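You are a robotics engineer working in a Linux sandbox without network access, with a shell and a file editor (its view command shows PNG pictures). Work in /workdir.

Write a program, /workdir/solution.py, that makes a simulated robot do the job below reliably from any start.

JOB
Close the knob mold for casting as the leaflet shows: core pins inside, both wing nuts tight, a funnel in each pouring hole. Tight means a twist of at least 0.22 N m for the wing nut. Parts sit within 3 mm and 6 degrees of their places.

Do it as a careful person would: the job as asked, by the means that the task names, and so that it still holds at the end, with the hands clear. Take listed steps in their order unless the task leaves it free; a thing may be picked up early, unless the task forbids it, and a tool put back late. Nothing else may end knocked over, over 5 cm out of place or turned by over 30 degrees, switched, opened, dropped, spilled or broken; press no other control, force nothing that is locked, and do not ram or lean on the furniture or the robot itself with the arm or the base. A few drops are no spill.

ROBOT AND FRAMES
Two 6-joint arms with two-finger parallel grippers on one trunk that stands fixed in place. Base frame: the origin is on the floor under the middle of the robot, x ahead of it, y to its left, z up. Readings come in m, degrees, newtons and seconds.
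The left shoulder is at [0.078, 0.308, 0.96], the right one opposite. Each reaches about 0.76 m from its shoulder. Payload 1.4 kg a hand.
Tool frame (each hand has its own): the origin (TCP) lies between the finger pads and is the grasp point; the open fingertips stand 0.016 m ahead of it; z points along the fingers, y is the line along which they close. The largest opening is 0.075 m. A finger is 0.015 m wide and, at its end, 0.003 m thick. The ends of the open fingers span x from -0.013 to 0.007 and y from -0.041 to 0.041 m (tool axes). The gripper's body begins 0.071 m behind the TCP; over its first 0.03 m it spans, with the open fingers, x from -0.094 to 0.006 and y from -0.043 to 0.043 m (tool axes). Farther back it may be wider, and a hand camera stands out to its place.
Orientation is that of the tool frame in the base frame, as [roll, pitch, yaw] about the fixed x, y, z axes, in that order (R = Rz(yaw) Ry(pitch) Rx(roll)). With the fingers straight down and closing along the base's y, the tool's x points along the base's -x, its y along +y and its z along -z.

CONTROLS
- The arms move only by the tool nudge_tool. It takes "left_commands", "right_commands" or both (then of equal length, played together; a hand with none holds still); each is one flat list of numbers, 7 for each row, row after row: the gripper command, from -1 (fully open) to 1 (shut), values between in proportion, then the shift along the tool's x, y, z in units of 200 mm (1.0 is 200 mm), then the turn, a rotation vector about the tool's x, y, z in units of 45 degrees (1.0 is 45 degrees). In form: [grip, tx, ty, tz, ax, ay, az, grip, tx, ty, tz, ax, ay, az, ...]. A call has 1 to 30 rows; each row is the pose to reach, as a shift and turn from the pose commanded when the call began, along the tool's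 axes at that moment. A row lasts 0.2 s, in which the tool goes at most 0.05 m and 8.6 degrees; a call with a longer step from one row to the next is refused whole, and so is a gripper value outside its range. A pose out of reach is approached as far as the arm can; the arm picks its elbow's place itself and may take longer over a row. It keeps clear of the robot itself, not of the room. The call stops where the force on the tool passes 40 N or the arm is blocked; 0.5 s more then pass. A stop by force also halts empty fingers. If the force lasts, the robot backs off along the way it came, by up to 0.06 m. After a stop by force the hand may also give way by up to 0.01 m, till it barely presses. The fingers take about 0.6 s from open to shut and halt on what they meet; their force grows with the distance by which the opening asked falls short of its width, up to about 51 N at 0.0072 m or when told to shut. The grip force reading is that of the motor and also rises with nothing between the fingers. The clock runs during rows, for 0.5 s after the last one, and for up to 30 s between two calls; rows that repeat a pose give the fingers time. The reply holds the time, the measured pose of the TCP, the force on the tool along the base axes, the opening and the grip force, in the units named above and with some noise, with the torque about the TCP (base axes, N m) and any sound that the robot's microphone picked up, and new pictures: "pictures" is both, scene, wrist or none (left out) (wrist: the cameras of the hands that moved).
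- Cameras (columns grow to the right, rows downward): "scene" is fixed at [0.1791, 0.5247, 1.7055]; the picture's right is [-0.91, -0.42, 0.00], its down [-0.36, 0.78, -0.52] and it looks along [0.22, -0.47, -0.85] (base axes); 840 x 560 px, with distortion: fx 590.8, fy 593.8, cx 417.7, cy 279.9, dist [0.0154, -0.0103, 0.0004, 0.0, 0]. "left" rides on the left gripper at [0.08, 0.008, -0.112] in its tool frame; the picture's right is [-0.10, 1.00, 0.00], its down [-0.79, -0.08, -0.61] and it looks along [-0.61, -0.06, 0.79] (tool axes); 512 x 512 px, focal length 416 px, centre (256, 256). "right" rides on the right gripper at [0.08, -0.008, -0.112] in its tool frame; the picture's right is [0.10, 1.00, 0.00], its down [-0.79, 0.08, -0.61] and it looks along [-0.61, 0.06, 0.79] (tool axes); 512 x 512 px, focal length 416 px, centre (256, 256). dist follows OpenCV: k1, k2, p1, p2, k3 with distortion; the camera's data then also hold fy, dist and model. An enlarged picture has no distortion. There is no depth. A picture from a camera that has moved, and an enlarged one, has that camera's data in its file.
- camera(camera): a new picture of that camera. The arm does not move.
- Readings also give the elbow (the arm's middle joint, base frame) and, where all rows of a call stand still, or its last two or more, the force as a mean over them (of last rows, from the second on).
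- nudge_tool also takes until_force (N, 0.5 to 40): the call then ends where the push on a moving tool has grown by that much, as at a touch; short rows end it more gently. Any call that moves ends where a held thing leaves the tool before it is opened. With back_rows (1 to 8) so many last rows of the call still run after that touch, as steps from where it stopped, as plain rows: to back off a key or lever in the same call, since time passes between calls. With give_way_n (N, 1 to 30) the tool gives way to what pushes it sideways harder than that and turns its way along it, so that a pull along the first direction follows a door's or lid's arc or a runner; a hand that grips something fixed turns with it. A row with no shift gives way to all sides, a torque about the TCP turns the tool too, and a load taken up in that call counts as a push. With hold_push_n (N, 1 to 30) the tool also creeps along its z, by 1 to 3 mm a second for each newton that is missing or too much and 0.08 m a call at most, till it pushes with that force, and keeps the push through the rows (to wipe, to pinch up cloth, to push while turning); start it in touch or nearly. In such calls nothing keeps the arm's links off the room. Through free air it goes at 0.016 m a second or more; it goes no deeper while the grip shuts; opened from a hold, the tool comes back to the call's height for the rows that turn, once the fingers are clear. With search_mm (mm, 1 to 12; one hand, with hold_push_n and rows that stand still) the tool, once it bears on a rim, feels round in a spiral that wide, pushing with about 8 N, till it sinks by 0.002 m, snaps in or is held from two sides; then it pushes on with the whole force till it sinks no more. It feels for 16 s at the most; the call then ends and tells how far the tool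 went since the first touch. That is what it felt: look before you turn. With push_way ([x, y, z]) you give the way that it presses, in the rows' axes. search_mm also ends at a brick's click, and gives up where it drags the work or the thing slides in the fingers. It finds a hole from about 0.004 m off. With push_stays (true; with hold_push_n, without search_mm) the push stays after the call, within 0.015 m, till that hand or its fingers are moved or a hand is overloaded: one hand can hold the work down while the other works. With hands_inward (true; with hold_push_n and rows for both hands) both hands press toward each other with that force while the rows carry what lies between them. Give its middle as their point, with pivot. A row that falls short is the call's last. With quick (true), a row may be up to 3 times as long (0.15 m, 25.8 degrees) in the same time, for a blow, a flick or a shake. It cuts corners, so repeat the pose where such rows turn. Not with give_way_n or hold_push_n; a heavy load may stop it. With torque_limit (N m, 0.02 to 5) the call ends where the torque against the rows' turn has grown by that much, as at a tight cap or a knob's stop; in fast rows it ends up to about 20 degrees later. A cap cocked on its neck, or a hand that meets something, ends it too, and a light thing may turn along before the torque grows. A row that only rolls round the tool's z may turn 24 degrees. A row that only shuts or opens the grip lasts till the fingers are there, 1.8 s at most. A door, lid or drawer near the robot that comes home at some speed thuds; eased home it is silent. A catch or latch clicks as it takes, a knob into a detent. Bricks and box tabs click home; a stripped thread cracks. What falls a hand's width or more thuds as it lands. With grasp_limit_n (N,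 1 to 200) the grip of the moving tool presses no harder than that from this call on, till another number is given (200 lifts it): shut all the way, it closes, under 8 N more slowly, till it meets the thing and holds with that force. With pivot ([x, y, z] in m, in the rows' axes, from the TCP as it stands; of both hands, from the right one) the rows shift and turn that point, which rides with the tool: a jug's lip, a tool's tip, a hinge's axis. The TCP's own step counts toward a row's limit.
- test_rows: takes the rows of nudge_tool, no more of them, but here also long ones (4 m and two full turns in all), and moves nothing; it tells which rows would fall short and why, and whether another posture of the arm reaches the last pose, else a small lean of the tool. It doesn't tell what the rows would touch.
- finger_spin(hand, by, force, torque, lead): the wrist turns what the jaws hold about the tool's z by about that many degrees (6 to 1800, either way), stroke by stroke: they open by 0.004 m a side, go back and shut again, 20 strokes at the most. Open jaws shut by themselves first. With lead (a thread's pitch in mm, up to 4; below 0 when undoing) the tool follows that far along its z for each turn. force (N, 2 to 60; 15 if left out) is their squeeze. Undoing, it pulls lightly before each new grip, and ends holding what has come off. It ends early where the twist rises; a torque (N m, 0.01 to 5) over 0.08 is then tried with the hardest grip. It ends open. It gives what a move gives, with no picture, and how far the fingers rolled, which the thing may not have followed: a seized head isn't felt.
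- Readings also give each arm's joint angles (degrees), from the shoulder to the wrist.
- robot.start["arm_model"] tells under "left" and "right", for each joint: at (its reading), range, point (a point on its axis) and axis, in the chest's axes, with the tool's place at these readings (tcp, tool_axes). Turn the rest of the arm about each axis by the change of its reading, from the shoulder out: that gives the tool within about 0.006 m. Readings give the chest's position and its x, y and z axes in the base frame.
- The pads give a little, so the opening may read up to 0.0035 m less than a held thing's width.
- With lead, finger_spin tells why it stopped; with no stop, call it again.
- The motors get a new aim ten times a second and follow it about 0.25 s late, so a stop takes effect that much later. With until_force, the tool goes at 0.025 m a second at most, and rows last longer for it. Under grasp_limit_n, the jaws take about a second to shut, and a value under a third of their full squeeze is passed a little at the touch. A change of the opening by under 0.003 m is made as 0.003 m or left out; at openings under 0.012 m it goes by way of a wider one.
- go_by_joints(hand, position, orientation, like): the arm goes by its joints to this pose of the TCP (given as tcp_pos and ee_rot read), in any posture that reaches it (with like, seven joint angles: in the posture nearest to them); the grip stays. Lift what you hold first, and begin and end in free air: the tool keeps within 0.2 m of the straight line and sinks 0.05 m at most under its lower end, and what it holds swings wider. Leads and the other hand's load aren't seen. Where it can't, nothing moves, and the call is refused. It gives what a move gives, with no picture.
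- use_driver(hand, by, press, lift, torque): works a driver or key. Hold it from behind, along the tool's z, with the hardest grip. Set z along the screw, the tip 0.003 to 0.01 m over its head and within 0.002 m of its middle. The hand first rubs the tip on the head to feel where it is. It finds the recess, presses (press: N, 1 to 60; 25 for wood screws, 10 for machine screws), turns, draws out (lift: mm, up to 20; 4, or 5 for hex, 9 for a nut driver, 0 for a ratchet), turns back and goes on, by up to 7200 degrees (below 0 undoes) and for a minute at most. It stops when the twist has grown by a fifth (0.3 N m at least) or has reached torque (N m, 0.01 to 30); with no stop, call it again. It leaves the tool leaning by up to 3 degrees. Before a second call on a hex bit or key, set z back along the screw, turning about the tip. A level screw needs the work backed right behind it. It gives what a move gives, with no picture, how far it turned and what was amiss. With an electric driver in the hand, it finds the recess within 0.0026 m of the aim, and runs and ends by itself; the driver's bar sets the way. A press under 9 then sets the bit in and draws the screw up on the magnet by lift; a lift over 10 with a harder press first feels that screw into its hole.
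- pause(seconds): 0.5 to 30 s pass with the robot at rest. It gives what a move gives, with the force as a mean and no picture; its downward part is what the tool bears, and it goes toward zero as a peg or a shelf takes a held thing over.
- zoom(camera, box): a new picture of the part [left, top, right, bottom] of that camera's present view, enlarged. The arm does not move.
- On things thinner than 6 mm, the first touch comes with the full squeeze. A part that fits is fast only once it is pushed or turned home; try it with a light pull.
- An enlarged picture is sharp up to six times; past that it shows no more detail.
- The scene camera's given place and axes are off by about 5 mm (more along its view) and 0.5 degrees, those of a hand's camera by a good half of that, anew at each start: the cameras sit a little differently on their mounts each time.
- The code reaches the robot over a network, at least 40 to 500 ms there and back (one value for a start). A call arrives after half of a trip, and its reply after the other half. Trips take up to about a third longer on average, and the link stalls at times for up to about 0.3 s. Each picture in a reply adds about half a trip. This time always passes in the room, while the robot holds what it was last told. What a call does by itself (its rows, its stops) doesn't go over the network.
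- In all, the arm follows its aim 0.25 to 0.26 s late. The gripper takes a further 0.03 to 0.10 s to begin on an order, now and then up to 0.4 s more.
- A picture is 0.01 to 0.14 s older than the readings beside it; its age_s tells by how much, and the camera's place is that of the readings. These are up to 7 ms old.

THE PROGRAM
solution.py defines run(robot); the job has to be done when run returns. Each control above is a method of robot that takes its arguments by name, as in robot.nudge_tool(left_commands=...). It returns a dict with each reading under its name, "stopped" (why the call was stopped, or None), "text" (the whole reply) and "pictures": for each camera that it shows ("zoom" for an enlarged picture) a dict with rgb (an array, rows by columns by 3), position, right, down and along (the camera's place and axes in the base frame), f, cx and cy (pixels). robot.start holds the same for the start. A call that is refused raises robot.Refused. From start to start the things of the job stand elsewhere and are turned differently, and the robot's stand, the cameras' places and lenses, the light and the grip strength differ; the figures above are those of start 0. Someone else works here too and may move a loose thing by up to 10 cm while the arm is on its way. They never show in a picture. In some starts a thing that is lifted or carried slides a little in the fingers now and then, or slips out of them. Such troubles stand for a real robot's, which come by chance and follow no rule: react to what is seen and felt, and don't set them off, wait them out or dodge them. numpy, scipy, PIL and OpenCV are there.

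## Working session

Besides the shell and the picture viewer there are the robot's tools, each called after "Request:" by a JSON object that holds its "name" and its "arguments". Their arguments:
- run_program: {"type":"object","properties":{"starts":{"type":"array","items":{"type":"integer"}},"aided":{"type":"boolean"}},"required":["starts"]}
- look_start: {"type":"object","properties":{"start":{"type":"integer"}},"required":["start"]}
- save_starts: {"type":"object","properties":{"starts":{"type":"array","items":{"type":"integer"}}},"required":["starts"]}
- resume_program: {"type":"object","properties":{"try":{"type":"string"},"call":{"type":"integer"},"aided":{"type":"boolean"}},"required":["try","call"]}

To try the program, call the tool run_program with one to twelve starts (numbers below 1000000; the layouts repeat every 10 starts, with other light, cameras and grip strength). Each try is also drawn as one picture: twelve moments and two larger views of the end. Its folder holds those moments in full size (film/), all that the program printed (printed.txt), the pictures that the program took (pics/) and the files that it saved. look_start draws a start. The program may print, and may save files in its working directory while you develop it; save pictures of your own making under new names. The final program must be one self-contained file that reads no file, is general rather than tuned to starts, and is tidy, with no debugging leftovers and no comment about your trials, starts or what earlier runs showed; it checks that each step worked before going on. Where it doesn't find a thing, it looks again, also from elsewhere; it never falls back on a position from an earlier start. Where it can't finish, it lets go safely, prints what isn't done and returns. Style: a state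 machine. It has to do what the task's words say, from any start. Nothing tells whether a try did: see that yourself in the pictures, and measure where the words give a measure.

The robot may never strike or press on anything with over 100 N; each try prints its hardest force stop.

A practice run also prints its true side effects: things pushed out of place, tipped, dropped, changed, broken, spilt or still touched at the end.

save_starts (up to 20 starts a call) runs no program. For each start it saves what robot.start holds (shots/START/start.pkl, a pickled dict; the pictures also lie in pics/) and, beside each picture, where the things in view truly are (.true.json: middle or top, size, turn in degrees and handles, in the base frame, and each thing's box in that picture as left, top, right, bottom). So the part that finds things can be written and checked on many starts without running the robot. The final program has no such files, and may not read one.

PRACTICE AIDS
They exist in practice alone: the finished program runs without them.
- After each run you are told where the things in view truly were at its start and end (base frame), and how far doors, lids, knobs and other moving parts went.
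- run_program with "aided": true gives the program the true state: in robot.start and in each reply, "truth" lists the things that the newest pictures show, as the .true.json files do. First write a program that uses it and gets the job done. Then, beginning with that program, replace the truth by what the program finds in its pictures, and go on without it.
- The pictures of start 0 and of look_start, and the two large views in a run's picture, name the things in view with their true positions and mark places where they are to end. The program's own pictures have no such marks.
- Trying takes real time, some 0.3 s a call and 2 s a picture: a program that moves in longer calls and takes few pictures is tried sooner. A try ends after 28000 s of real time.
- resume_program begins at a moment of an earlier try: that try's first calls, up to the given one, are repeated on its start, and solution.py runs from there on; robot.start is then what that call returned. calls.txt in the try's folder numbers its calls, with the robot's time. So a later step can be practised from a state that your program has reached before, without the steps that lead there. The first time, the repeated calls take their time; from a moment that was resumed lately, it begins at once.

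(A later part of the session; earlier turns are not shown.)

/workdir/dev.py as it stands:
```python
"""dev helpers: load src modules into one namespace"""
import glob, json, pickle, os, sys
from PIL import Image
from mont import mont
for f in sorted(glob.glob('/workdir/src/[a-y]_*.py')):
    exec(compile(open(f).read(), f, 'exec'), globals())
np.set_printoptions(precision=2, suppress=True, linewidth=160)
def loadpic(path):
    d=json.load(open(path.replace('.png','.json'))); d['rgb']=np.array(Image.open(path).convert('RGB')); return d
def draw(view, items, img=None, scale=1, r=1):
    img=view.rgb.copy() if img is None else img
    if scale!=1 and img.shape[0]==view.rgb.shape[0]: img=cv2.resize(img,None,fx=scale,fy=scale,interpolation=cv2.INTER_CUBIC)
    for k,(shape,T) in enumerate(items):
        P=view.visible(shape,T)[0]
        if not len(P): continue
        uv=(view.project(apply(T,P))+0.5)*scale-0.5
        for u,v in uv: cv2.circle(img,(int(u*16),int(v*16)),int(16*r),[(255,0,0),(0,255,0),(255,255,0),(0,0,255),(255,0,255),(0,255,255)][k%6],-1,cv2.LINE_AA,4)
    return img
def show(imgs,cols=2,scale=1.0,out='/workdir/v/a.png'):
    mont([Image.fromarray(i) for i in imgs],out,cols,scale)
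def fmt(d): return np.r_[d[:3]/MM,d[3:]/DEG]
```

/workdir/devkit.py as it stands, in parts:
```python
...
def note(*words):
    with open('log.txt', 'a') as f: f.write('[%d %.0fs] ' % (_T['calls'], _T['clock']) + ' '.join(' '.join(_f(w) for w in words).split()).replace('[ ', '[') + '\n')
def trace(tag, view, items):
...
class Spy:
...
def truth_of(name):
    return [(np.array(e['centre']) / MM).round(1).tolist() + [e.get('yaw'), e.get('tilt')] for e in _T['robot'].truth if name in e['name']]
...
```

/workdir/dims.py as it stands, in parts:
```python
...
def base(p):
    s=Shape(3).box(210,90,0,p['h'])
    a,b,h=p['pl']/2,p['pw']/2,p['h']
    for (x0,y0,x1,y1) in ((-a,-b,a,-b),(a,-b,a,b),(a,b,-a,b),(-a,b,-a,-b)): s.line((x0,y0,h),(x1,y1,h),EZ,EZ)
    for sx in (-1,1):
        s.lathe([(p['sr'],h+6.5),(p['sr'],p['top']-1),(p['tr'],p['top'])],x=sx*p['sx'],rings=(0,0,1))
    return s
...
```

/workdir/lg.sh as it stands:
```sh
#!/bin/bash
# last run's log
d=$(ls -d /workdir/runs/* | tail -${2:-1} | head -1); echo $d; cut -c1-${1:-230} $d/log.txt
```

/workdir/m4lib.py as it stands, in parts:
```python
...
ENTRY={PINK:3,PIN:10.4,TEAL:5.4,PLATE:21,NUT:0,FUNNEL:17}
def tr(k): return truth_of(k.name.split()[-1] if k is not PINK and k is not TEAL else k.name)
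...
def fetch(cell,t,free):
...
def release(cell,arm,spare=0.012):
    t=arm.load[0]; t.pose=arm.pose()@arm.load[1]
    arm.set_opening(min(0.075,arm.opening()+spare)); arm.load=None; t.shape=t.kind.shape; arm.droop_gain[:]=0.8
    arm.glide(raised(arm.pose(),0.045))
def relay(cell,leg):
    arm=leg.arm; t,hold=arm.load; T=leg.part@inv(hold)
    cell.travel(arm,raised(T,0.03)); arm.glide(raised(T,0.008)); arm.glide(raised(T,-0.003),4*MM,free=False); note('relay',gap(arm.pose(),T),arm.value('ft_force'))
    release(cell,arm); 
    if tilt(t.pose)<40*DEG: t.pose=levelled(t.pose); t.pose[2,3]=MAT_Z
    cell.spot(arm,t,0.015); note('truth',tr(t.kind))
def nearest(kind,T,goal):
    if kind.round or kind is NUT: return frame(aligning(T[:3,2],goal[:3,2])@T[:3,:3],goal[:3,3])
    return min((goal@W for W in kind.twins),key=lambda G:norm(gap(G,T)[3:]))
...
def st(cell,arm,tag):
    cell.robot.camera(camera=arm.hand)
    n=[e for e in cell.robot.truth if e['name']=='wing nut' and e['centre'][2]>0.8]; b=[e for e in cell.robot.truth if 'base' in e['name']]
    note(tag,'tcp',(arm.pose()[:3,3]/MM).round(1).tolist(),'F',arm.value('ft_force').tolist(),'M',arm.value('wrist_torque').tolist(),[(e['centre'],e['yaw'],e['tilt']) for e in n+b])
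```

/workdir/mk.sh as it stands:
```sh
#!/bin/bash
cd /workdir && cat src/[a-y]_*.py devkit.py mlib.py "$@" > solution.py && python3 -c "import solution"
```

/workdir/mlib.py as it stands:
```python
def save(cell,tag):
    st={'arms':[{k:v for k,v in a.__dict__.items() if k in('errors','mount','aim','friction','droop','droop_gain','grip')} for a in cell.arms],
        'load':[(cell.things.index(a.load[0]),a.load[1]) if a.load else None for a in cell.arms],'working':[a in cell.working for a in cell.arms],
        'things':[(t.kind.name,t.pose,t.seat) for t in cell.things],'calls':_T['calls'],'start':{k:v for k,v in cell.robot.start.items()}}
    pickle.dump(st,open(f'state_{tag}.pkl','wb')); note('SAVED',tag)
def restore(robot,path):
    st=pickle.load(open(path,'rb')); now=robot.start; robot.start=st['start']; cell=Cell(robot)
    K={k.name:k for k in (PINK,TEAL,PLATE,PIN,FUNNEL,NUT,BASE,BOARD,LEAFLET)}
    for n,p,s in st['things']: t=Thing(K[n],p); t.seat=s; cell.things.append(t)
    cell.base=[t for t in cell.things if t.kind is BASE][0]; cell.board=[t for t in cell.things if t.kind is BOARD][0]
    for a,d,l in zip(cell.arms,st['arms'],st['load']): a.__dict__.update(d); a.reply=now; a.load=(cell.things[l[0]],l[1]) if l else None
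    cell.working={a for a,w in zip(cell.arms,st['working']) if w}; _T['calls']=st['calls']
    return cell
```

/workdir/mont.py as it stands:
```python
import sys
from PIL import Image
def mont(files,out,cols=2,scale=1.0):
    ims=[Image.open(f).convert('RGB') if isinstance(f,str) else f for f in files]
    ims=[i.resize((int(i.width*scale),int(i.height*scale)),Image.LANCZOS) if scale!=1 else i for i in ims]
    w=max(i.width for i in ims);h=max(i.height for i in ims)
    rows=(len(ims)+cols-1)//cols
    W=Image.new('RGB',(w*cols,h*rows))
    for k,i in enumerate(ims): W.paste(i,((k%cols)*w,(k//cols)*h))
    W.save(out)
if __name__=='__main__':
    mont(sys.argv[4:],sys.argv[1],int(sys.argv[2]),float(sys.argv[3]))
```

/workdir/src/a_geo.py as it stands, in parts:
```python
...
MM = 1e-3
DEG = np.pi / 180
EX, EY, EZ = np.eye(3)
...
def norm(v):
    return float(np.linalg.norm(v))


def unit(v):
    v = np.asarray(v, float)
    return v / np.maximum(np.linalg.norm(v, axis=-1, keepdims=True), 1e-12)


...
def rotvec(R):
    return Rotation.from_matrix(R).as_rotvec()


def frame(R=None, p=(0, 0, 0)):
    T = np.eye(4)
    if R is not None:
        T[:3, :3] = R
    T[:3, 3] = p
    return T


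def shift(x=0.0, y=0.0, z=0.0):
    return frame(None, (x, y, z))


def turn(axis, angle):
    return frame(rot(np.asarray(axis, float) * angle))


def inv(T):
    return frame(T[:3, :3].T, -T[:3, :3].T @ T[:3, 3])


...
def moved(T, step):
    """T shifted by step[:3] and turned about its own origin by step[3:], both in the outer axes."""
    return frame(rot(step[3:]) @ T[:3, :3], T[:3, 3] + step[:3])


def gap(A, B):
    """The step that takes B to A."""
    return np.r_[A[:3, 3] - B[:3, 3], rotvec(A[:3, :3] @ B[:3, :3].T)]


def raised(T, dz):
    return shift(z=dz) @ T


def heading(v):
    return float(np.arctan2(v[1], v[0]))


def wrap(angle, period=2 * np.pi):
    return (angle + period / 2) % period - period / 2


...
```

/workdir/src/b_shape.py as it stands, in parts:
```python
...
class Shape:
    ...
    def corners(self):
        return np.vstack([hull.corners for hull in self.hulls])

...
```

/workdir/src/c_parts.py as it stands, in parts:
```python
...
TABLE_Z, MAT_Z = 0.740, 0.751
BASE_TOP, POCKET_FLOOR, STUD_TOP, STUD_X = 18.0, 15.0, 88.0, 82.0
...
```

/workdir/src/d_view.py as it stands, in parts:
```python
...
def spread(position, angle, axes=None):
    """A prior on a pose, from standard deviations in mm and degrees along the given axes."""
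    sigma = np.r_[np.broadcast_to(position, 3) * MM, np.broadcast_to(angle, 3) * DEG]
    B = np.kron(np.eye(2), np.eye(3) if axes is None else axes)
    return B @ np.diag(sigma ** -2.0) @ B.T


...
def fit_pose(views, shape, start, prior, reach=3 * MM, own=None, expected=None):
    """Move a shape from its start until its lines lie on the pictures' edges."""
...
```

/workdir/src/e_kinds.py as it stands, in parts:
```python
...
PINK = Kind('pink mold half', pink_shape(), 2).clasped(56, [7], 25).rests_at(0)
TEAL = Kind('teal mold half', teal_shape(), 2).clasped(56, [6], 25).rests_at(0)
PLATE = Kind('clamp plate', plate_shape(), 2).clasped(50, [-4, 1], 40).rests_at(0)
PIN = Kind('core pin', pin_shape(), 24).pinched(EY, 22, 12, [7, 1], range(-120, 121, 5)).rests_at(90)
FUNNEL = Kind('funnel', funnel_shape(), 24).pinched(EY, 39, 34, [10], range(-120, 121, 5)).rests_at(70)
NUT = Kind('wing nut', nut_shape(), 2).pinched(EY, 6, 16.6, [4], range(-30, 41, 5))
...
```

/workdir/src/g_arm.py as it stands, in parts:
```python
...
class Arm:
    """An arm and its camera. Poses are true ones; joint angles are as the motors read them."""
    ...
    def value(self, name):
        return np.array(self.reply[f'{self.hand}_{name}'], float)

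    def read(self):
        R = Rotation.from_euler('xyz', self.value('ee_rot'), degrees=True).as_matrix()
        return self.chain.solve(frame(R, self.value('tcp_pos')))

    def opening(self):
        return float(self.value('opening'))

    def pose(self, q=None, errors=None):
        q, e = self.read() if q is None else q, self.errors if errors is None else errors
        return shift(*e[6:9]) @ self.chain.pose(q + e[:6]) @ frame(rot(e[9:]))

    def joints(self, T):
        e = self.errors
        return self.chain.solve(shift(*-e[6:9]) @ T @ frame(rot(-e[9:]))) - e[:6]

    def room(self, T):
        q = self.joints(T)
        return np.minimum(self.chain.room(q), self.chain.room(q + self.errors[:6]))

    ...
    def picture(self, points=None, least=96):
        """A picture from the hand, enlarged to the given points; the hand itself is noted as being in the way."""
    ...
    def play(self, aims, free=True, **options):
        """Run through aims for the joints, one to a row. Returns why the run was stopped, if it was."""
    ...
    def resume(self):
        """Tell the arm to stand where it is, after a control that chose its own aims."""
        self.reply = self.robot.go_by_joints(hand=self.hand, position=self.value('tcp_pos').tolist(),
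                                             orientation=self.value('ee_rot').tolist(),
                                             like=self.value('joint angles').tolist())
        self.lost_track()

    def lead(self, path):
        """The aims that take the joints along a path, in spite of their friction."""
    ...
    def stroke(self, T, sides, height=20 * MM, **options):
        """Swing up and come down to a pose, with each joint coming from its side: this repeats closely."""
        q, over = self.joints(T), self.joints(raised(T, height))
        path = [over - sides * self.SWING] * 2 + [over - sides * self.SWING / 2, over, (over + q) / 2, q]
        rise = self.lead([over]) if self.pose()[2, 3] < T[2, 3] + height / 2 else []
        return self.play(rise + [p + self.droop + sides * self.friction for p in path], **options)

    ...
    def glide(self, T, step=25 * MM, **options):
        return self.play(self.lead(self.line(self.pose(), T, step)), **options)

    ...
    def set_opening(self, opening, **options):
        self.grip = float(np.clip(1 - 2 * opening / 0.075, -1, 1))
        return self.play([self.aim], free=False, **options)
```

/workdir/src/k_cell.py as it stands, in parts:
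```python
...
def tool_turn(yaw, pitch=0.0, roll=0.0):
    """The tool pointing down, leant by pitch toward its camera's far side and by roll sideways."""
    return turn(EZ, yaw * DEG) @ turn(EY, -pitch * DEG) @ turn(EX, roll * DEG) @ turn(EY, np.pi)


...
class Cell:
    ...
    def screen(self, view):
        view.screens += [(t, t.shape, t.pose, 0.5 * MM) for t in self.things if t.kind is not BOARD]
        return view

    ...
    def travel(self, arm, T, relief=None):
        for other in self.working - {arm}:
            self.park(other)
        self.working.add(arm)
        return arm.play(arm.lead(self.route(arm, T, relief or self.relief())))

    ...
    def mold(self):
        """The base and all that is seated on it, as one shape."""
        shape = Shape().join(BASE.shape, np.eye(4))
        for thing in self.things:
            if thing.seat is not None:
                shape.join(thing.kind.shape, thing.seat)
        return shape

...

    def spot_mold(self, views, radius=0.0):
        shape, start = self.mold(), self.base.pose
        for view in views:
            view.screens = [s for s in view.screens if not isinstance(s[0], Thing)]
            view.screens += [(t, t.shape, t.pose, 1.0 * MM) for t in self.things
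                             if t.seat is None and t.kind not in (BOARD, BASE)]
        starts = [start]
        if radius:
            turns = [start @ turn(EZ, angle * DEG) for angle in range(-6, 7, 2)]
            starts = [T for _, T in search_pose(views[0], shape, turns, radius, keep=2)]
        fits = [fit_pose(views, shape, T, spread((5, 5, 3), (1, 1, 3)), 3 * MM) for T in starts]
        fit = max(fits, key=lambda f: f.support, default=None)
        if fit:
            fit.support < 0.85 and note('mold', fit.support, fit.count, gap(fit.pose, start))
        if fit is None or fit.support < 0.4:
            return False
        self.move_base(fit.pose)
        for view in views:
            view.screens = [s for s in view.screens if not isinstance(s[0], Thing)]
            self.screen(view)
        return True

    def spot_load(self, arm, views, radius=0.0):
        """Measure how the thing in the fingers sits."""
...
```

View /workdir/v/a.png

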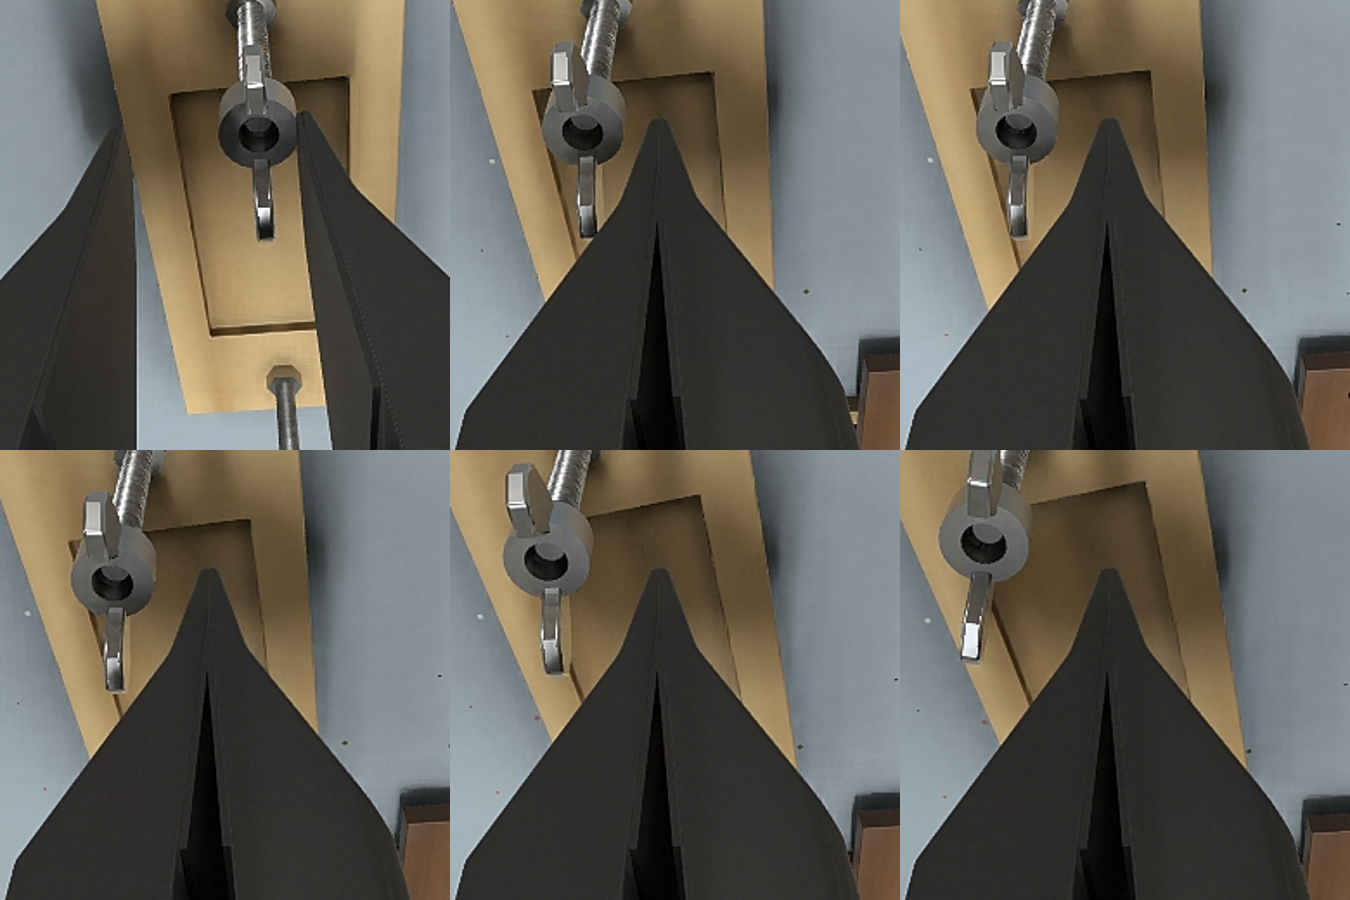

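```bash
cd /workdir && cat > m5.py <<'E'
def run(robot):
    robot=Spy(robot); cell=restore(robot,'/workdir/runs/016_start27/state_down.pkl')
    arm=cell.arms[0]; t,hold=arm.load; C=arm.pose()@hold; c=C[:3,3]; T1=raised(arm.pose(),-0.004)
    arm.resume(); st(cell,arm,'resumed')
    about=lambda a,dz=0:shift(*c)@turn(EZ,-a*DEG)@shift(*-c)@raised(T1,dz)
    def roll(a,b,dz,**o): return arm.play(arm.lead(arm.joints(np.array([about(x,dz) for x in np.linspace(a,b,13)[1:]]))),free=False,quick=True,**o)
    def see(tag):
        v=cell.screen(arm.picture()); cell.spot_mold([v]); t.pose=arm.pose()@hold
        f=fit_pose([v],NUT.shape,t.pose,spread(3,5),3*MM,t); note(tag,f.support,((inv(cell.base.pose)@f.pose)[:3,3]/MM).round(1).tolist())
    for n in range(4):
        arm.set_opening(0.058); arm.glide(about(0 if n==0 else 50,0),free=False); roll(0 if n==0 else 50,-130,-0.0006*n); arm.set_opening(0); st(cell,arm,'closed')
        roll(-130,50,-0.010); st(cell,arm,n); arm.glide(about(50,0.002),free=False); see('z')
    arm.glide(about(50,0.015),free=False); st(cell,arm,'pull'); arm.glide(about(50,-0.002),free=False)
    arm.set_opening(0.058); roll(50,-130,-0.002); arm.set_opening(0); save(cell,'half')
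    arm.reply=robot.finger_spin(hand='left',by=400,lead=1.25); st(cell,arm,'spin')
E
./mk.sh m4lib.py m5.py
```

```text
(no output)
```

Request:
{"name": "resume_program", "arguments": {"try": "018_start27", "call": 77, "aided": true}}

```text
start 27: the program ran to its end; ended at 313 s after 46 calls; force stops 0; side effects: km nut1 is still touched; picture: runs/019_start27/film.png
truly, at the start (base frame, m): pink mold half middle [0.245, 0.315, 0.765], turned 51.0 degrees; teal mold half middle [0.507, 0.372, 0.765], turned -13.0 degrees; clamp plate middle [0.485, -0.105, 0.766], turned -90.0 degrees; core pin middle [0.417, 0.311, 0.766], turned -25.0 degrees; small funnel middle [0.387, -0.221, 0.773], turned -106.0 degrees; core pin middle [0.242, 0.13, 0.766], turned -57.0 degrees; small funnel middle [0.216, 0.028, 0.762], turned 160.0 degrees; wing nut middle [0.304, -0.131, 0.759], turned -162.0 degrees; wing nut middle [0.271, 0.084, 0.759], turned -11.0 degrees; clamp base middle [0.375, 0.085, 0.795], turned -90.0 degrees; mold project board middle [0.385, 0.085, 0.755], turned -90.0 degrees; mold leaflet middle [0.691, -0.016, 0.873], turned -82.0 degrees; green t-shirt middle [0.565, -0.424, 0.775], its own corners (two of the hem, then the upper outer ends) [[0.522, -0.424, 0.745], [0.565, -0.44, 0.745], [0.614, -0.504, 0.745], [0.554, -0.318, 0.747]], the middle of its top edge [0.616, -0.399, 0.745], 20% lying open
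truly, at the end (base frame, m): pink mold half middle [0.245, 0.315, 0.765], turned 51.0 degrees; teal mold half middle [0.507, 0.372, 0.765], turned -13.0 degrees; clamp plate middle [0.485, -0.105, 0.766], turned -90.0 degrees; core pin middle [0.417, 0.311, 0.766], turned -25.0 degrees; small funnel middle [0.387, -0.221, 0.773], turned -106.0 degrees; core pin middle [0.242, 0.13, 0.766], turned -57.0 degrees; small funnel middle [0.216, 0.028, 0.762], turned 160.0 degrees; wing nut middle [0.306, -0.131, 0.759], turned -162.0 degrees; wing nut middle [0.386, 0.169, 0.844], turned 30.0 degrees; clamp base middle [0.379, 0.087, 0.795], turned -95.0 degrees; mold project board middle [0.385, 0.085, 0.755], turned -90.0 degrees; mold leaflet middle [0.691, -0.016, 0.873], turned -82.0 degrees; green t-shirt middle [0.565, -0.424, 0.775], its own corners (two of the hem, then the upper outer ends) [[0.522, -0.424, 0.745], [0.565, -0.44, 0.745], [0.614, -0.504, 0.745], [0.554, -0.318, 0.747]], the middle of its top edge [0.616, -0.399, 0.745], 20% lying open; shirt basket middle [0.57, -0.42, 0.765], turned -90.0 degrees
```

```bash
cd /workdir && ./lg.sh 400
```

```text
/workdir/runs/019_start27
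[78 209s] resumed tcp [374.0, 166.7, 849.2] F [0.7, 0.0, 0.0] M [-0.01, 0.06, 0.05] [([0.374, 0.167, 0.847], -91.0, 0), ([0.375, 0.085, 0.795], -90.0, 0)]
[83 216s] closed tcp [375.1, 167.0, 841.8] F [1.4, -0.4, 0.0] M [-0.04, -0.06, -0.06] [([0.377, 0.167, 0.847], -122.0, 0), ([0.376, 0.085, 0.795], -90.0, 0)]
[85 220s] 0 tcp [375.0, 167.5, 841.9] F [1.4, -1.5, 5.1] M [0.13, 0.46, 0.06] [([0.375, 0.167, 0.847], 58.0, 1), ([0.375, 0.085, 0.796], -90.0, 1)]
[87 221s] mold 0.486 371 [-1.1 -0.9 0.4 -0.8 1.7 0.1]
[87 221s] z 0.509 [-83.7, -6.8, 79.9]
[92 229s] closed tcp [372.0, 169.8, 841.6] F [2.0, 0.5, 1.4] M [-0.06, -0.1, -0.02] [([0.369, 0.166, 0.846], 57.0, 0), ([0.372, 0.085, 0.795], -88.0, 0)]
[94 232s] 1 tcp [366.9, 165.5, 840.7] F [0.1, -1.9, 4.1] M [0.05, -0.04, 0.13] [([0.369, 0.167, 0.846], -123.0, 0), ([0.371, 0.085, 0.795], -89.0, 0)]
[96 234s] mold 0.349 355 [-0.4 0.6 3.4 0. 1.4 0.3]
[96 234s] z 0.584 [-86.9, -7.2, 85.9]
[101 241s] closed tcp [372.4, 168.9, 840.5] F [2.0, -0.6, 0.8] M [0.0, 0.0, -0.07] [([0.371, 0.167, 0.846], -124.0, 0), ([0.372, 0.085, 0.795], -90.0, 0)]
[103 244s] 2 tcp [370.0, 166.5, 839.5] F [2.1, -2.4, 3.1] M [0.16, 0.32, 0.07] [([0.371, 0.167, 0.845], 57.0, 0), ([0.372, 0.085, 0.795], -90.0, 0)]
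[105 246s] mold 0.466 385 [0.5 1.4 -0.2 -0.1 -0.3 -0.6]
[105 246s] z 0.484 [-82.9, -7.3, 78.9]
[110 253s] closed tcp [373.2, 169.6, 840.4] F [0.6, -0.4, 0.5] M [-0.05, -0.02, -0.04] [([0.37, 0.166, 0.845], 57.0, 0), ([0.371, 0.084, 0.795], -90.0, 0)]
[112 257s] 3 tcp [367.9, 164.7, 839.9] F [2.4, -2.0, 3.5] M [0.11, 0.38, 0.11] [([0.371, 0.166, 0.844], -123.0, 0), ([0.371, 0.084, 0.795], -90.0, 0)]
[114 258s] mold 0.44 374 [0.3 1.8 0.3 0.4 0.2 -0.2]
[114 258s] z 0.526 [-81.8, -9.0, 82.4]
[116 260s] pull tcp [365.4, 168.8, 852.6] F [-0.4, -1.2, -5.4] M [0.16, -0.01, 0.04] [([0.368, 0.17, 0.855], -123.0, 2), ([0.367, 0.088, 0.805], -89.0, 2)]
[120 268s] SAVED half
[121 312s] <finger_spin> {'hand': 'left', 'by': 400, 'lead': 1.25} fingers rolled: 171.0 / strokes: 3 / stopped: the grip shut on nothing
[122 312s] spin tcp [373.0, 161.9, 820.7] F [-0.2, -0.7, -0.3] M [0.02, 0.02, 0.0] [([0.386, 0.169, 0.844], 30.0, 0), ([0.379, 0.087, 0.795], -95.0, 0)]
```

```bash
cd /workdir
cat > m5.py <<'E'
def run(robot):
    robot=Spy(robot); cell=restore(robot,'/workdir/runs/019_start27/state_half.pkl')
    arm=cell.arms[0]; t,hold=arm.load; arm.load=None; cell.things.remove(t)
    arm.set_opening(0.035); arm.glide(raised(arm.pose(),0.05)); st(cell,arm,'up')
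    c=cell.base.pose@shift(-0.082,0,0.081); R=tool_turn(0,0)
    cell.travel(arm,shift(*c[:3,3])@shift(z=0.08)@R); v=cell.screen(arm.picture()); cell.spot_mold([v],0.015); trace('m',v,[(cell.mold(),cell.base.pose)])
    c=(cell.base.pose@shift(-0.082,0,0.0815))[:3,3]; note(c.tolist())
    arm.set_opening(0)
    at=lambda a,h,r=0.016:shift(*(c+(r*np.cos(a),r*np.sin(a),h)))@R@shift(z=-0.0155)
    arm.glide(at(0,0.04)); arm.glide(at(0,0.015),8*MM); st(cell,arm,'in')
    for n in range(4):
        path=arm.joints(np.array([at(-2*np.pi*(i+1)/15,0.015-0.00125*(2*n+(i+1)/15)) for i in range(30)]))
        arm.play(arm.lead(path),free=False); st(cell,arm,n)
    arm.glide(raised(arm.pose(),0.04)); st(cell,arm,'up')
E
./mk.sh m4lib.py m5.py
```

```text
(no output)
```

Request:
{"name": "resume_program", "arguments": {"try": "019_start27", "call": 120, "aided": true}}

```text
start 27: the program ran to its end; ended at 308 s after 19 calls; force stops 0; side effects: none; picture: runs/020_start27/film.png
truly, at the start (base frame, m): pink mold half middle [0.245, 0.315, 0.765], turned 51.0 degrees; teal mold half middle [0.507, 0.372, 0.765], turned -13.0 degrees; clamp plate middle [0.485, -0.105, 0.766], turned -90.0 degrees; core pin middle [0.417, 0.311, 0.766], turned -25.0 degrees; small funnel middle [0.387, -0.221, 0.773], turned -106.0 degrees; core pin middle [0.242, 0.13, 0.766], turned -57.0 degrees; small funnel middle [0.216, 0.028, 0.762], turned 160.0 degrees; wing nut middle [0.304, -0.131, 0.759], turned -162.0 degrees; wing nut middle [0.271, 0.084, 0.759], turned -11.0 degrees; clamp base middle [0.375, 0.085, 0.795], turned -90.0 degrees; mold project board middle [0.385, 0.085, 0.755], turned -90.0 degrees; mold leaflet middle [0.691, -0.016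, 0.873], turned -82.0 degrees; green t-shirt middle [0.565, -0.424, 0.775], its own corners (two of the hem, then the upper outer ends) [[0.522, -0.424, 0.745], [0.565, -0.44, 0.745], [0.614, -0.504, 0.745], [0.554, -0.318, 0.747]], the middle of its top edge [0.616, -0.399, 0.745], 20% lying open
truly, at the end (base frame, m): pink mold half middle [0.245, 0.315, 0.765], turned 51.0 degrees; teal mold half middle [0.507, 0.372, 0.765], turned -13.0 degrees; clamp plate middle [0.485, -0.105, 0.766], turned -90.0 degrees; core pin middle [0.417, 0.311, 0.766], turned -25.0 degrees; small funnel middle [0.387, -0.221, 0.773], turned -106.0 degrees; core pin middle [0.242, 0.13, 0.766], turned -57.0 degrees; small funnel middle [0.216, 0.028, 0.762], turned 160.0 degrees; wing nut middle [0.306, -0.131, 0.759], turned -162.0 degrees; wing nut middle [0.37, 0.189, 0.844], turned -170.0 degrees; clamp base middle [0.358, 0.108, 0.795], turned -99.0 degrees; mold project board middle [0.385, 0.085, 0.755], turned -90.0 degrees; mold leaflet middle [0.691, -0.016, 0.873], turned -82.0 degrees; green t-shirt middle [0.565, -0.424, 0.775], its own corners (two of the hem, then the upper outer ends) [[0.522, -0.424, 0.745], [0.565, -0.44, 0.745], [0.614, -0.504, 0.745], [0.554, -0.318, 0.747]], the middle of its top edge [0.616, -0.399, 0.745], 20% lying open; shirt basket middle [0.57, -0.42, 0.765], turned -90.0 degrees
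```

```bash
cd /workdir && ./lg.sh 400
```

```text
/workdir/runs/020_start27
[123 269s] up tcp [374.2, 167.7, 890.9] F [-0.7, 0.7, -1.3] M [0.04, -0.07, 0.02] [([0.37, 0.17, 0.844], -123.0, 0), ([0.37, 0.088, 0.795], -90.0, 0)]
[125 272s] [0.3684251628539147, 0.17056070657271366, 0.8306519844912965]
[129 277s] in tcp [384.9, 171.7, 861.0] F [1.5, -0.2, 2.0] M [0.04, 0.03, 0.04] [([0.37, 0.17, 0.844], -123.0, 0), ([0.37, 0.088, 0.795], -90.0, 0)]
[131 284s] 0 tcp [384.9, 169.4, 858.9] F [-4.2, 1.4, -0.3] M [-0.05, -0.01, -0.06] [([0.368, 0.178, 0.844], -148.0, 0), ([0.37, 0.096, 0.795], -89.0, 0)]
[133 291s] 1 tcp [385.2, 169.6, 855.8] F [-2.9, 1.7, -0.2] M [-0.08, 0.02, -0.02] [([0.369, 0.187, 0.844], -169.0, 0), ([0.358, 0.106, 0.795], -98.0, 0)]
[135 299s] 2 tcp [383.6, 168.0, 853.6] F [-2.5, 1.4, 1.0] M [-0.05, -0.05, -0.06] [([0.37, 0.188, 0.844], -169.0, 0), ([0.358, 0.107, 0.795], -98.0, 0)]
[137 306s] 3 tcp [384.5, 169.7, 850.2] F [-3.6, 1.1, 0.8] M [-0.01, 0.0, -0.03] [([0.37, 0.189, 0.844], -170.0, 0), ([0.358, 0.108, 0.795], -99.0, 0)]
[139 308s] up tcp [384.6, 169.6, 891.3] F [0.3, 0.2, -1.5] M [-0.06, 0.0, 0.02] [([0.37, 0.189, 0.844], -170.0, 0), ([0.358, 0.108, 0.795], -99.0, 0)]
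```

```bash
cd /workdir && cat > t.py <<'E'
from dev import *
L=pickle.load(open('layouts.pkl','rb'))
def longest(ok):
    best=0;n=0
    for v in ok:
        n=n+1 if v else 0; best=max(best,n)
    return best
for s in range(10):
    class R: start=pickle.load(open(f'shots/{s}/start.pkl','rb'))
    arms=[Arm(R,h) for h in ('left','right')]
    b=[e for e in L[s] if 'base' in e['name']][0]['centre']
    out=[]
    for dy in (0.082,-0.082):
        c=np.array([b[0],b[1]+dy,0.751+0.077+0.02]); row=[]
        for lean in (0,5,10,15,20):
            best=0
            for a in arms:
                o=unit((c-a.chain.foot)*(1,1,0)); W=turn(np.cross(o,EZ),lean*DEG)
                P=np.array([shift(*c)@W@tool_turn(heading(o)/DEG+y) for y in range(-180,180,5)])
                best=max(best,5*longest(a.room(P)>5*DEG))
            row.append(best)
        out.append(row)
    print(s,b[:2],out,np.round(arms[0].chain.foot,3))
print(np.degrees(arms[0].chain.range).round(0).tolist())
E
python3 t.py
```

```text
0 [0.525, 0.035] [[35, 65, 235, 235, 235], [0, 25, 55, 100, 235]] [0.06 0.3  0.96]
1 [0.525, 0.035] [[35, 65, 235, 235, 235], [0, 25, 55, 100, 235]] [0.06 0.3  0.96]
2 [0.525, 0.085] [[60, 235, 235, 235, 235], [0, 0, 25, 55, 95]] [0.06 0.3  0.96]
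3 [0.425, 0.085] [[235, 235, 235, 235, 235], [85, 235, 235, 235, 235]] [0.06 0.3  0.96]
4 [0.475, 0.035] [[235, 235, 235, 235, 235], [55, 105, 235, 235, 235]] [0.06 0.3  0.96]
5 [0.525, 0.035] [[35, 70, 235, 235, 235], [0, 25, 55, 100, 235]] [0.06 0.3  0.96]
6 [0.425, 0.185] [[235, 235, 235, 235, 245], [235, 235, 235, 235, 235]] [0.06 0.3  0.96]
7 [0.375, 0.085] [[235, 245, 245, 245, 245], [235, 235, 235, 235, 235]] [0.06 0.3  0.96]
8 [0.375, 0.185] [[245, 245, 245, 245, 245], [235, 235, 235, 235, 235]] [0.06 0.3  0.96]
9 [0.425, 0.035] [[235, 235, 235, 235, 235], [235, 235, 235, 235, 235]] [0.06 0.3  0.96]
[[-148.0, 173.0], [-88.0, 118.0], [2.0, 175.0], [-88.0, 88.0], [2.0, 178.0], [-118.0, 118.0]]
```

```bash
cd /workdir && cat >> m4lib.py <<'E'
def whirl(arm,centre,least=0):
    """tool poses round a nut, by roll from +105 to -105"""
    out=unit((centre-arm.chain.foot)*(1,1,0)); leans=np.arange(least,36,2.0); rolls=np.arange(105,-106,-15)
    base=heading(out)/DEG
    pose=lambda roll,lean:shift(*centre)@turn(np.cross(out,EZ),lean*DEG)@tool_turn(base+roll)@shift(x=XOFF*MM,z=-0.015)
    P=np.array([[pose(r,l) for l in leans] for r in rolls])
    ok=np.minimum(arm.room(P),arm.room(raised(P,0.02))+2*DEG)>4*DEG
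    need=np.where(ok.any(1),leans[ok.argmax(1)],np.nan); note('need',need.tolist(),(arm.joints(P[[0,-1],0])[:,5]/DEG).tolist())
    need=np.where(np.isnan(need),least,need)
    return np.array([pose(r,l) for r,l in zip(rolls,need)])
XOFF=3
E
cat > m5.py <<'E'
def run(robot):
    robot=Spy(robot); cell=restore(robot,'/workdir/runs/019_start27/state_half.pkl')
    arm=cell.arms[0]; t,hold=arm.load; arm.load=None; cell.things.remove(t)
    arm.set_opening(0.035); arm.glide(raised(arm.pose(),0.05)); st(cell,arm,'up')
    c=cell.base.pose@shift(-0.082,0,0.081); R=tool_turn(0,0)
    arm.grip=1-2*0.026/0.075
    cell.travel(arm,shift(*c[:3,3])@shift(z=0.08)@R); v=cell.screen(arm.picture()); cell.spot_mold([v],0.015)
    for n in range(6):
        c=(cell.base.pose@shift(-0.082,0,0.0815-0.000625*n+0.009))[:3,3]
        P=whirl(arm,c,0 if n<3 else 14)
        if n==0: cell.travel(arm,raised(P[0],0.022))
        else: arm.play(arm.lead(arm.joints(np.array([old[-2],raised(old[-2],0.022),*raised(P[-3::-2],0.022)]))),quick=True)
        arm.glide(P[0],12*MM); st(cell,arm,'in')
        arm.play(arm.lead(arm.joints(P[1:])),free=False,quick=True); st(cell,arm,n); old=P
        v=cell.screen(arm.picture()); cell.spot_mold([v],0.008); trace('m',v,[(cell.mold(),cell.base.pose)])
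E
./mk.sh m4lib.py m5.py
```

```text
(no output)
```

Request:
{"name": "resume_program", "arguments": {"try": "019_start27", "call": 120, "aided": true}}

```text
start 27: the program ran to its end; ended at 335 s after 41 calls; force stops 0; side effects: km nut1 is still touched; picture: runs/021_start27/film.png
truly, at the start (base frame, m): pink mold half middle [0.245, 0.315, 0.765], turned 51.0 degrees; teal mold half middle [0.507, 0.372, 0.765], turned -13.0 degrees; clamp plate middle [0.485, -0.105, 0.766], turned -90.0 degrees; core pin middle [0.417, 0.311, 0.766], turned -25.0 degrees; small funnel middle [0.387, -0.221, 0.773], turned -106.0 degrees; core pin middle [0.242, 0.13, 0.766], turned -57.0 degrees; small funnel middle [0.216, 0.028, 0.762], turned 160.0 degrees; wing nut middle [0.304, -0.131, 0.759], turned -162.0 degrees; wing nut middle [0.271, 0.084, 0.759], turned -11.0 degrees; clamp base middle [0.375, 0.085, 0.795], turned -90.0 degrees; mold project board middle [0.385, 0.085, 0.755], turned -90.0 degrees; mold leaflet middle [0.691, -0.016, 0.873], turned -82.0 degrees; green t-shirt middle [0.565, -0.424, 0.775], its own corners (two of the hem, then the upper outer ends) [[0.522, -0.424, 0.745], [0.565, -0.44, 0.745], [0.614, -0.504, 0.745], [0.554, -0.318, 0.747]], the middle of its top edge [0.616, -0.399, 0.745], 20% lying open
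truly, at the end (base frame, m): pink mold half middle [0.245, 0.315, 0.765], turned 51.0 degrees; clamp plate middle [0.485, -0.105, 0.766], turned -90.0 degrees; core pin middle [0.417, 0.311, 0.766], turned -25.0 degrees; small funnel middle [0.387, -0.221, 0.773], turned -106.0 degrees; core pin middle [0.242, 0.13, 0.766], turned -57.0 degrees; small funnel middle [0.216, 0.028, 0.762], turned 160.0 degrees; wing nut middle [0.306, -0.131, 0.759], turned -162.0 degrees; wing nut middle [0.371, 0.17, 0.841], turned -83.0 degrees; clamp base middle [0.37, 0.088, 0.795], turned -90.0 degrees; mold project board middle [0.385, 0.085, 0.755], turned -90.0 degrees; mold leaflet middle [0.691, -0.016, 0.873], turned -82.0 degrees; green t-shirt middle [0.565, -0.424, 0.775], its own corners (two of the hem, then the upper outer ends) [[0.522, -0.424, 0.745], [0.565, -0.44, 0.745], [0.614, -0.504, 0.745], [0.554, -0.318, 0.747]], the middle of its top edge [0.616, -0.399, 0.745], 20% lying open; shirt basket middle [0.57, -0.42, 0.765], turned -90.0 degrees
```

```bash
cd /workdir && ./lg.sh 400;  python3 mont.py v/a.png 3 0.9 runs/021_start27/t*.jpg
```

```text
/workdir/runs/021_start27
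[123 268s] up tcp [374.2, 167.7, 890.7] F [-1.0, 0.9, -1.4] M [0.04, -0.07, 0.02] [([0.37, 0.17, 0.844], -123.0, 0), ([0.37, 0.088, 0.795], -90.0, 0)]
[125 272s] need [0.0, 0.0, 0.0, 0.0, 0.0, 0.0, 0.0, 0.0, 0.0, 0.0, 0.0, 0.0, 0.0, 0.0, 0.0] [101.3533910130115, -93.8719525114727]
[128 278s] in tcp [366.5, 166.0, 853.4] F [-0.2, 0.6, 2.1] M [0.07, 0.04, -0.04] [([0.37, 0.17, 0.844], -123.0, 0), ([0.37, 0.088, 0.795], -90.0, 0)]
[130 282s] 0 tcp [372.3, 172.0, 856.1] F [3.4, -0.8, 1.1] M [-0.03, 0.08, 0.07] [([0.37, 0.17, 0.844], 95.0, 0), ([0.37, 0.088, 0.795], -90.0, 0)]
[131 282s] need [0.0, 0.0, 0.0, 0.0, 0.0, 0.0, 0.0, 0.0, 0.0, 0.0, 0.0, 0.0, 0.0, 0.0, 0.0] [101.3782505544574, -93.90398753066181]
[134 289s] in tcp [369.5, 166.8, 854.6] F [-0.9, 0.4, 1.5] M [0.0, 0.07, 0.02] [([0.37, 0.17, 0.844], 95.0, 0), ([0.37, 0.088, 0.795], -90.0, 0)]
[136 293s] 1 tcp [372.0, 173.7, 856.6] F [3.1, -1.5, 2.0] M [-0.03, 0.03, 0.06] [([0.37, 0.17, 0.843], -84.0, 0), ([0.37, 0.088, 0.795], -90.0, 0)]
[137 293s] need [0.0, 0.0, 0.0, 0.0, 0.0, 0.0, 0.0, 0.0, 0.0, 0.0, 0.0, 0.0, 0.0, 0.0, 0.0] [101.37924325089845, -93.90160776305311]
[140 299s] in tcp [369.0, 167.0, 855.2] F [0.9, -0.9, 2.1] M [0.02, 0.03, 0.0] [([0.37, 0.17, 0.843], -84.0, 0), ([0.37, 0.088, 0.795], -90.0, 0)]
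[142 303s] 2 tcp [372.0, 173.4, 855.9] F [5.2, -1.7, -0.2] M [-0.06, 0.11, 0.08] [([0.37, 0.17, 0.843], 95.0, 0), ([0.37, 0.088, 0.795], -90.0, 0)]
[143 303s] need [14.0, 14.0, 14.0, 14.0, 14.0, 14.0, 14.0, 14.0, 14.0, 14.0, 14.0, 14.0, 14.0, 14.0, 14.0] [100.59059586236029, -92.79056289923734]
[146 309s] in tcp [366.1, 167.4, 852.9] F [1.8, -1.5, 2.1] M [0.05, 0.07, 0.0] [([0.37, 0.17, 0.843], 95.0, 0), ([0.37, 0.088, 0.795], -90.0, 0)]
[148 314s] 3 tcp [368.8, 173.5, 857.3] F [2.8, -2.6, 0.3] M [0.0, 0.06, 0.09] [([0.37, 0.17, 0.842], -83.0, 0), ([0.37, 0.088, 0.795], -90.0, 0)]
[149 314s] need [14.0, 14.0, 14.0, 14.0, 14.0, 14.0, 14.0, 14.0, 14.0, 14.0, 14.0, 14.0, 14.0, 14.0, 14.0] [100.56001491733582, -92.79753497544044]
[152 320s] in tcp [365.6, 170.0, 852.2] F [0.5, 0.3, 2.0] M [0.05, 0.05, -0.03] [([0.37, 0.17, 0.842], -83.0, 0), ([0.37, 0.088, 0.795], -90.0, 0)]
[154 324s] 4 tcp [369.5, 172.2, 856.6] F [1.8, -1.5, 1.5] M [-0.06, 0.12, 0.06] [([0.371, 0.17, 0.841], 97.0, 0), ([0.37, 0.088, 0.795], -90.0, 0)]
[155 324s] need [14.0, 14.0, 14.0, 14.0, 14.0, 14.0, 14.0, 14.0, 14.0, 14.0, 14.0, 14.0, 14.0, 14.0, 14.0] [100.57828147385038, -92.81662383114364]
[158 330s] in tcp [366.8, 167.7, 852.4] F [-0.5, 0.6, 2.6] M [0.03, 0.08, -0.04] [([0.371, 0.17, 0.841], 97.0, 0), ([0.37, 0.088, 0.795], -90.0, 0)]
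[160 334s] 5 tcp [369.2, 171.7, 856.3] F [0.8, -0.8, 2.0] M [-0.07, 0.03, 0.03] [([0.371, 0.17, 0.841], -83.0, 0), ([0.37, 0.088, 0.795], -90.0, 0)]
```

```bash
cd /workdir && python3 - <<'E'
s=open('src/k_cell.py').read()
s=s.replace("def spot_mold(self, views, radius=0.0):","def spot_mold(self, views, radius=0.0, doubt=5.0):")
s=s.replace("fits = [fit_pose(views, shape, T, spread((5, 5, 3), (1, 1, 3)), 3 * MM) for T in starts]","prior = spread(doubt * np.array([1, 1, 0.6]), doubt * np.array([0.2, 0.2, 0.6]))\n        fits = [fit_pose(views, shape, T, prior, min(3, 1 + doubt) * MM) for T in starts]")
s=s.replace("fit.support < 0.85 and note('mold'","(fit.support < 0.75 or fit.count < 150 or norm(gap(fit.pose, start)[:3]) > 1.5 * MM) and note('mold'")
open('src/k_cell.py','w').write(s)
E
cat > m6lib.py <<'E'
def goals(cell,k):
    done={t.kind:t.seat for t in cell.things if t.seat is not None}
    flat=lambda S:frame(turn(EZ,wrap(heading(S[:3,0]),np.pi))[:3,:3],(S[0,3],S[1,3],0))
    P=np.eye(4)
    if k in (PIN,TEAL): P=flat(done[PINK])
    if k is FUNNEL: P=moved(flat(done[PLATE]),0.3*gap(flat(done[TEAL]),flat(done[PLATE])))
    if k is PLATE: P=moved(np.eye(4),0.4*gap(flat(done[TEAL]),np.eye(4)))
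    taken=[t.seat for t in cell.things if t.seat is not None and t.kind is k]
    return [P@S for S in seats(k) if all(norm(gap(S,Q)[:2])>0.01 for Q in taken)]
def look(cell,arm,t,first=False,tag='look',doubt=1.0):
    t.pose=arm.pose()@arm.load[1]
    views=[cell.screen(arm.picture())]
    if t.kind not in (PINK,TEAL,PLATE): views.append(cell.screen(arm.picture(t.corners(14*MM))))
    cell.spot_load(arm,views[-1:],4*MM if first else 0); cell.spot_mold(views,0.012 if first else 0,5 if first else doubt)
    trace(tag,views[-1],[(t.shape,t.pose),(cell.mold(),cell.base.pose)])
def wiggle(arm,T,r=1.5*MM,yaw=0.0):
    path=[shift(r*f*np.cos(a),r*f*np.sin(a))@moved(T,np.r_[0,0,0,0,0,yaw*f*np.sin(a/2)]) for a,f in zip(np.arange(14)*np.pi/3,[.5,.7,1,1,1,1,1,1,1,1,.8,.6,.3,0])]
    return arm.play(arm.lead(arm.joints(np.array(path))),free=False)
def insert(cell,arm,t,seat,P):
    k=t.kind; H=ENTRY[k]; block=k in (PINK,TEAL,PLATE)
    up=lambda mm:nearest(k,P,cell.base.pose@seat)@shift(z=mm*MM)
    tool=lambda mm:up(mm)@inv(arm.load[1])
    err=lambda:np.r_[(inv(up(0))@arm.pose()@arm.load[1])[:3,3],rotvec((inv(up(0))@arm.pose()@arm.load[1])[:3,:3])]
    sides=arm.sides(tool(H))
    for attempt in range(3):
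        if block:
            hs=[raised(shift(*(tool(H)[:3,1]*d))@tool(H),MAT_Z+0.125-up(H)[2,3]) for d in (-0.05,0.05)]
            A=max(hs,key=arm.room)
        else: A=tool(H+22)
        cell.travel(arm,raised(A,0.015)); arm.stroke(A,sides,15*MM); look(cell,arm,t,True,'aside')
        if block: cell.travel(arm,tool(H+25))
        arm.droop_gain[:]=0.9
        for i in range(4):
            arm.stroke(tool(H+3),sides); look(cell,arm,t); e=err(); note('hover',e)
            if norm(e[:2])<0.9*MM and (i or norm(e[:2])<0.5*MM): break
        arm.stroke(tool(H-6),sides,26*MM,free=False); e=err(); note('down',e,arm.value('ft_force').tolist())
        if e[2]>(H-min(H,4)*0.6)*MM:
            wiggle(arm,tool(H-7),1.5*MM,1*DEG if block else 0); e=err(); note('wiggled',e,arm.value('ft_force').tolist())
        if e[2]<(H-min(H,4)*0.6)*MM: break
    T=shift(*(arm.pose()[:2,3]-tool(0)[:2,3]))@tool(-7 if k is not PLATE else 3)
    arm.glide(T,5*MM,free=False); note('seat',err(),arm.value('ft_force').tolist())
    if err()[2]>(1.2 if k is not PLATE else 7)*MM:
        wiggle(arm,raised(T,-8*MM),1*MM); note('pushed',err(),arm.value('ft_force').tolist())
    look(cell,arm,t,doubt=2); note('seen',err(),tr(k))
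    arm.play([arm.read()],free=False); release(cell,arm); t.pose=up(0)
    v=cell.screen(arm.picture()); cell.spot_mold([v],0.006); t.pose=up(0)
    if not block: v=cell.screen(arm.picture(t.corners(0.02))); cell.spot_mold([v],doubt=1); t.pose=up(0)
    f=fit_pose([v],k.shape,t.pose,spread(2,2),3*MM,t); D=inv(up(0))@f.pose
    note('PLACED',k.name,f.support,np.r_[D[:3,3],rotvec(D[:3,:3])],tr(k),truth_of('base'))
    trace('placed',v,[(k.shape,f.pose),(cell.mold(),cell.base.pose)])
    t.seat=inv(cell.base.pose)@t.pose@shift(D[0,3],D[1,3])@turn(EZ,heading(D[:3,0]))
def do(cell,k):
    for t in [t for t in cell.things if t.kind is k and t.seat is None]:
        free=goals(cell,k)
        for i in range(4):
            leg=fetch(cell,t,free)
            if leg.final: break
            relay(cell,leg)
        seat=min(free,key=lambda S:norm((cell.base.pose@S)[:3,3]-leg.part[:3,3]))
        insert(cell,leg.arm,t,seat,leg.part)
def seats(k):
    z=POCKET_FLOOR
    S={PINK:[(0,z)],PIN:[(-24,z+7),(24,z+7)],TEAL:[(0,z+24)],PLATE:[(0,z+52)],NUT:[(-82,84),(82,84)],FUNNEL:[(-24,z+45),(24,z+45)]}[k]
    return [shift(x*MM,0,z*MM) for x,z in S]
ENTRY[NUT]=4
E
cat > m6.py <<'E'
def run(robot):
    robot=Spy(robot); cell=restore(robot,'/workdir/runs/014_start27/state_cal.pkl')
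    for k in (PINK,PIN,TEAL,PLATE): do(cell,k); save(cell,k.name.split()[0])
E
./mk.sh m4lib.py m6lib.py m6.py
```

```text
(no output)
```

Request:
{"name": "resume_program", "arguments": {"try": "014_start27", "call": 32, "aided": true}}

```text
start 27: the program ran to its end; ended at 317 s after 132 calls; force stops 0; side effects: none; picture: runs/022_start27/film.png
truly, at the start (base frame, m): pink mold half middle [0.245, 0.315, 0.765], turned 51.0 degrees; teal mold half middle [0.507, 0.372, 0.765], turned -13.0 degrees; clamp plate middle [0.485, -0.105, 0.766], turned -90.0 degrees; core pin middle [0.417, 0.311, 0.766], turned -25.0 degrees; small funnel middle [0.387, -0.221, 0.773], turned -106.0 degrees; core pin middle [0.242, 0.13, 0.766], turned -57.0 degrees; small funnel middle [0.216, 0.028, 0.762], turned 160.0 degrees; wing nut middle [0.304, -0.131, 0.759], turned -162.0 degrees; wing nut middle [0.271, 0.084, 0.759], turned -11.0 degrees; clamp base middle [0.375, 0.085, 0.795], turned -90.0 degrees; mold project board middle [0.385, 0.085, 0.755], turned -90.0 degrees; mold leaflet middle [0.691, -0.016, 0.873], turned -82.0 degrees; green t-shirt middle [0.565, -0.424, 0.775], its own corners (two of the hem, then the upper outer ends) [[0.522, -0.424, 0.745], [0.565, -0.44, 0.745], [0.614, -0.504, 0.745], [0.554, -0.318, 0.747]], the middle of its top edge [0.616, -0.399, 0.745], 20% lying open
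truly, at the end (base frame, m): pink mold half middle [0.376, 0.086, 0.78], turned -91.0 degrees; teal mold half middle [0.376, 0.086, 0.804], turned -90.0 degrees; clamp plate middle [0.375, 0.086, 0.823], turned -91.0 degrees; core pin middle [0.376, 0.11, 0.789], turned -89.0 degrees; core pin middle [0.375, 0.062, 0.789], turned -93.0 degrees; small funnel middle [0.216, 0.028, 0.762], turned 160.0 degrees; wing nut middle [0.306, -0.131, 0.759], turned -162.0 degrees; wing nut middle [0.274, 0.084, 0.759], turned -11.0 degrees; clamp base middle [0.375, 0.085, 0.795], turned -91.0 degrees; mold project board middle [0.385, 0.085, 0.755], turned -90.0 degrees; mold leaflet middle [0.691, -0.016, 0.873], turned -82.0 degrees; purple t-shirt middle [0.574, 0.594, 0.775], its own corners (two of the hem, then the upper outer ends) [[0.618, 0.594, 0.745], [0.575, 0.61, 0.745], [0.526, 0.674, 0.745], [0.585, 0.488, 0.747]], the middle of its top edge [0.524, 0.57, 0.745], 20% lying open; shirt basket middle [0.57, 0.59, 0.765], turned -90.0 degrees
```

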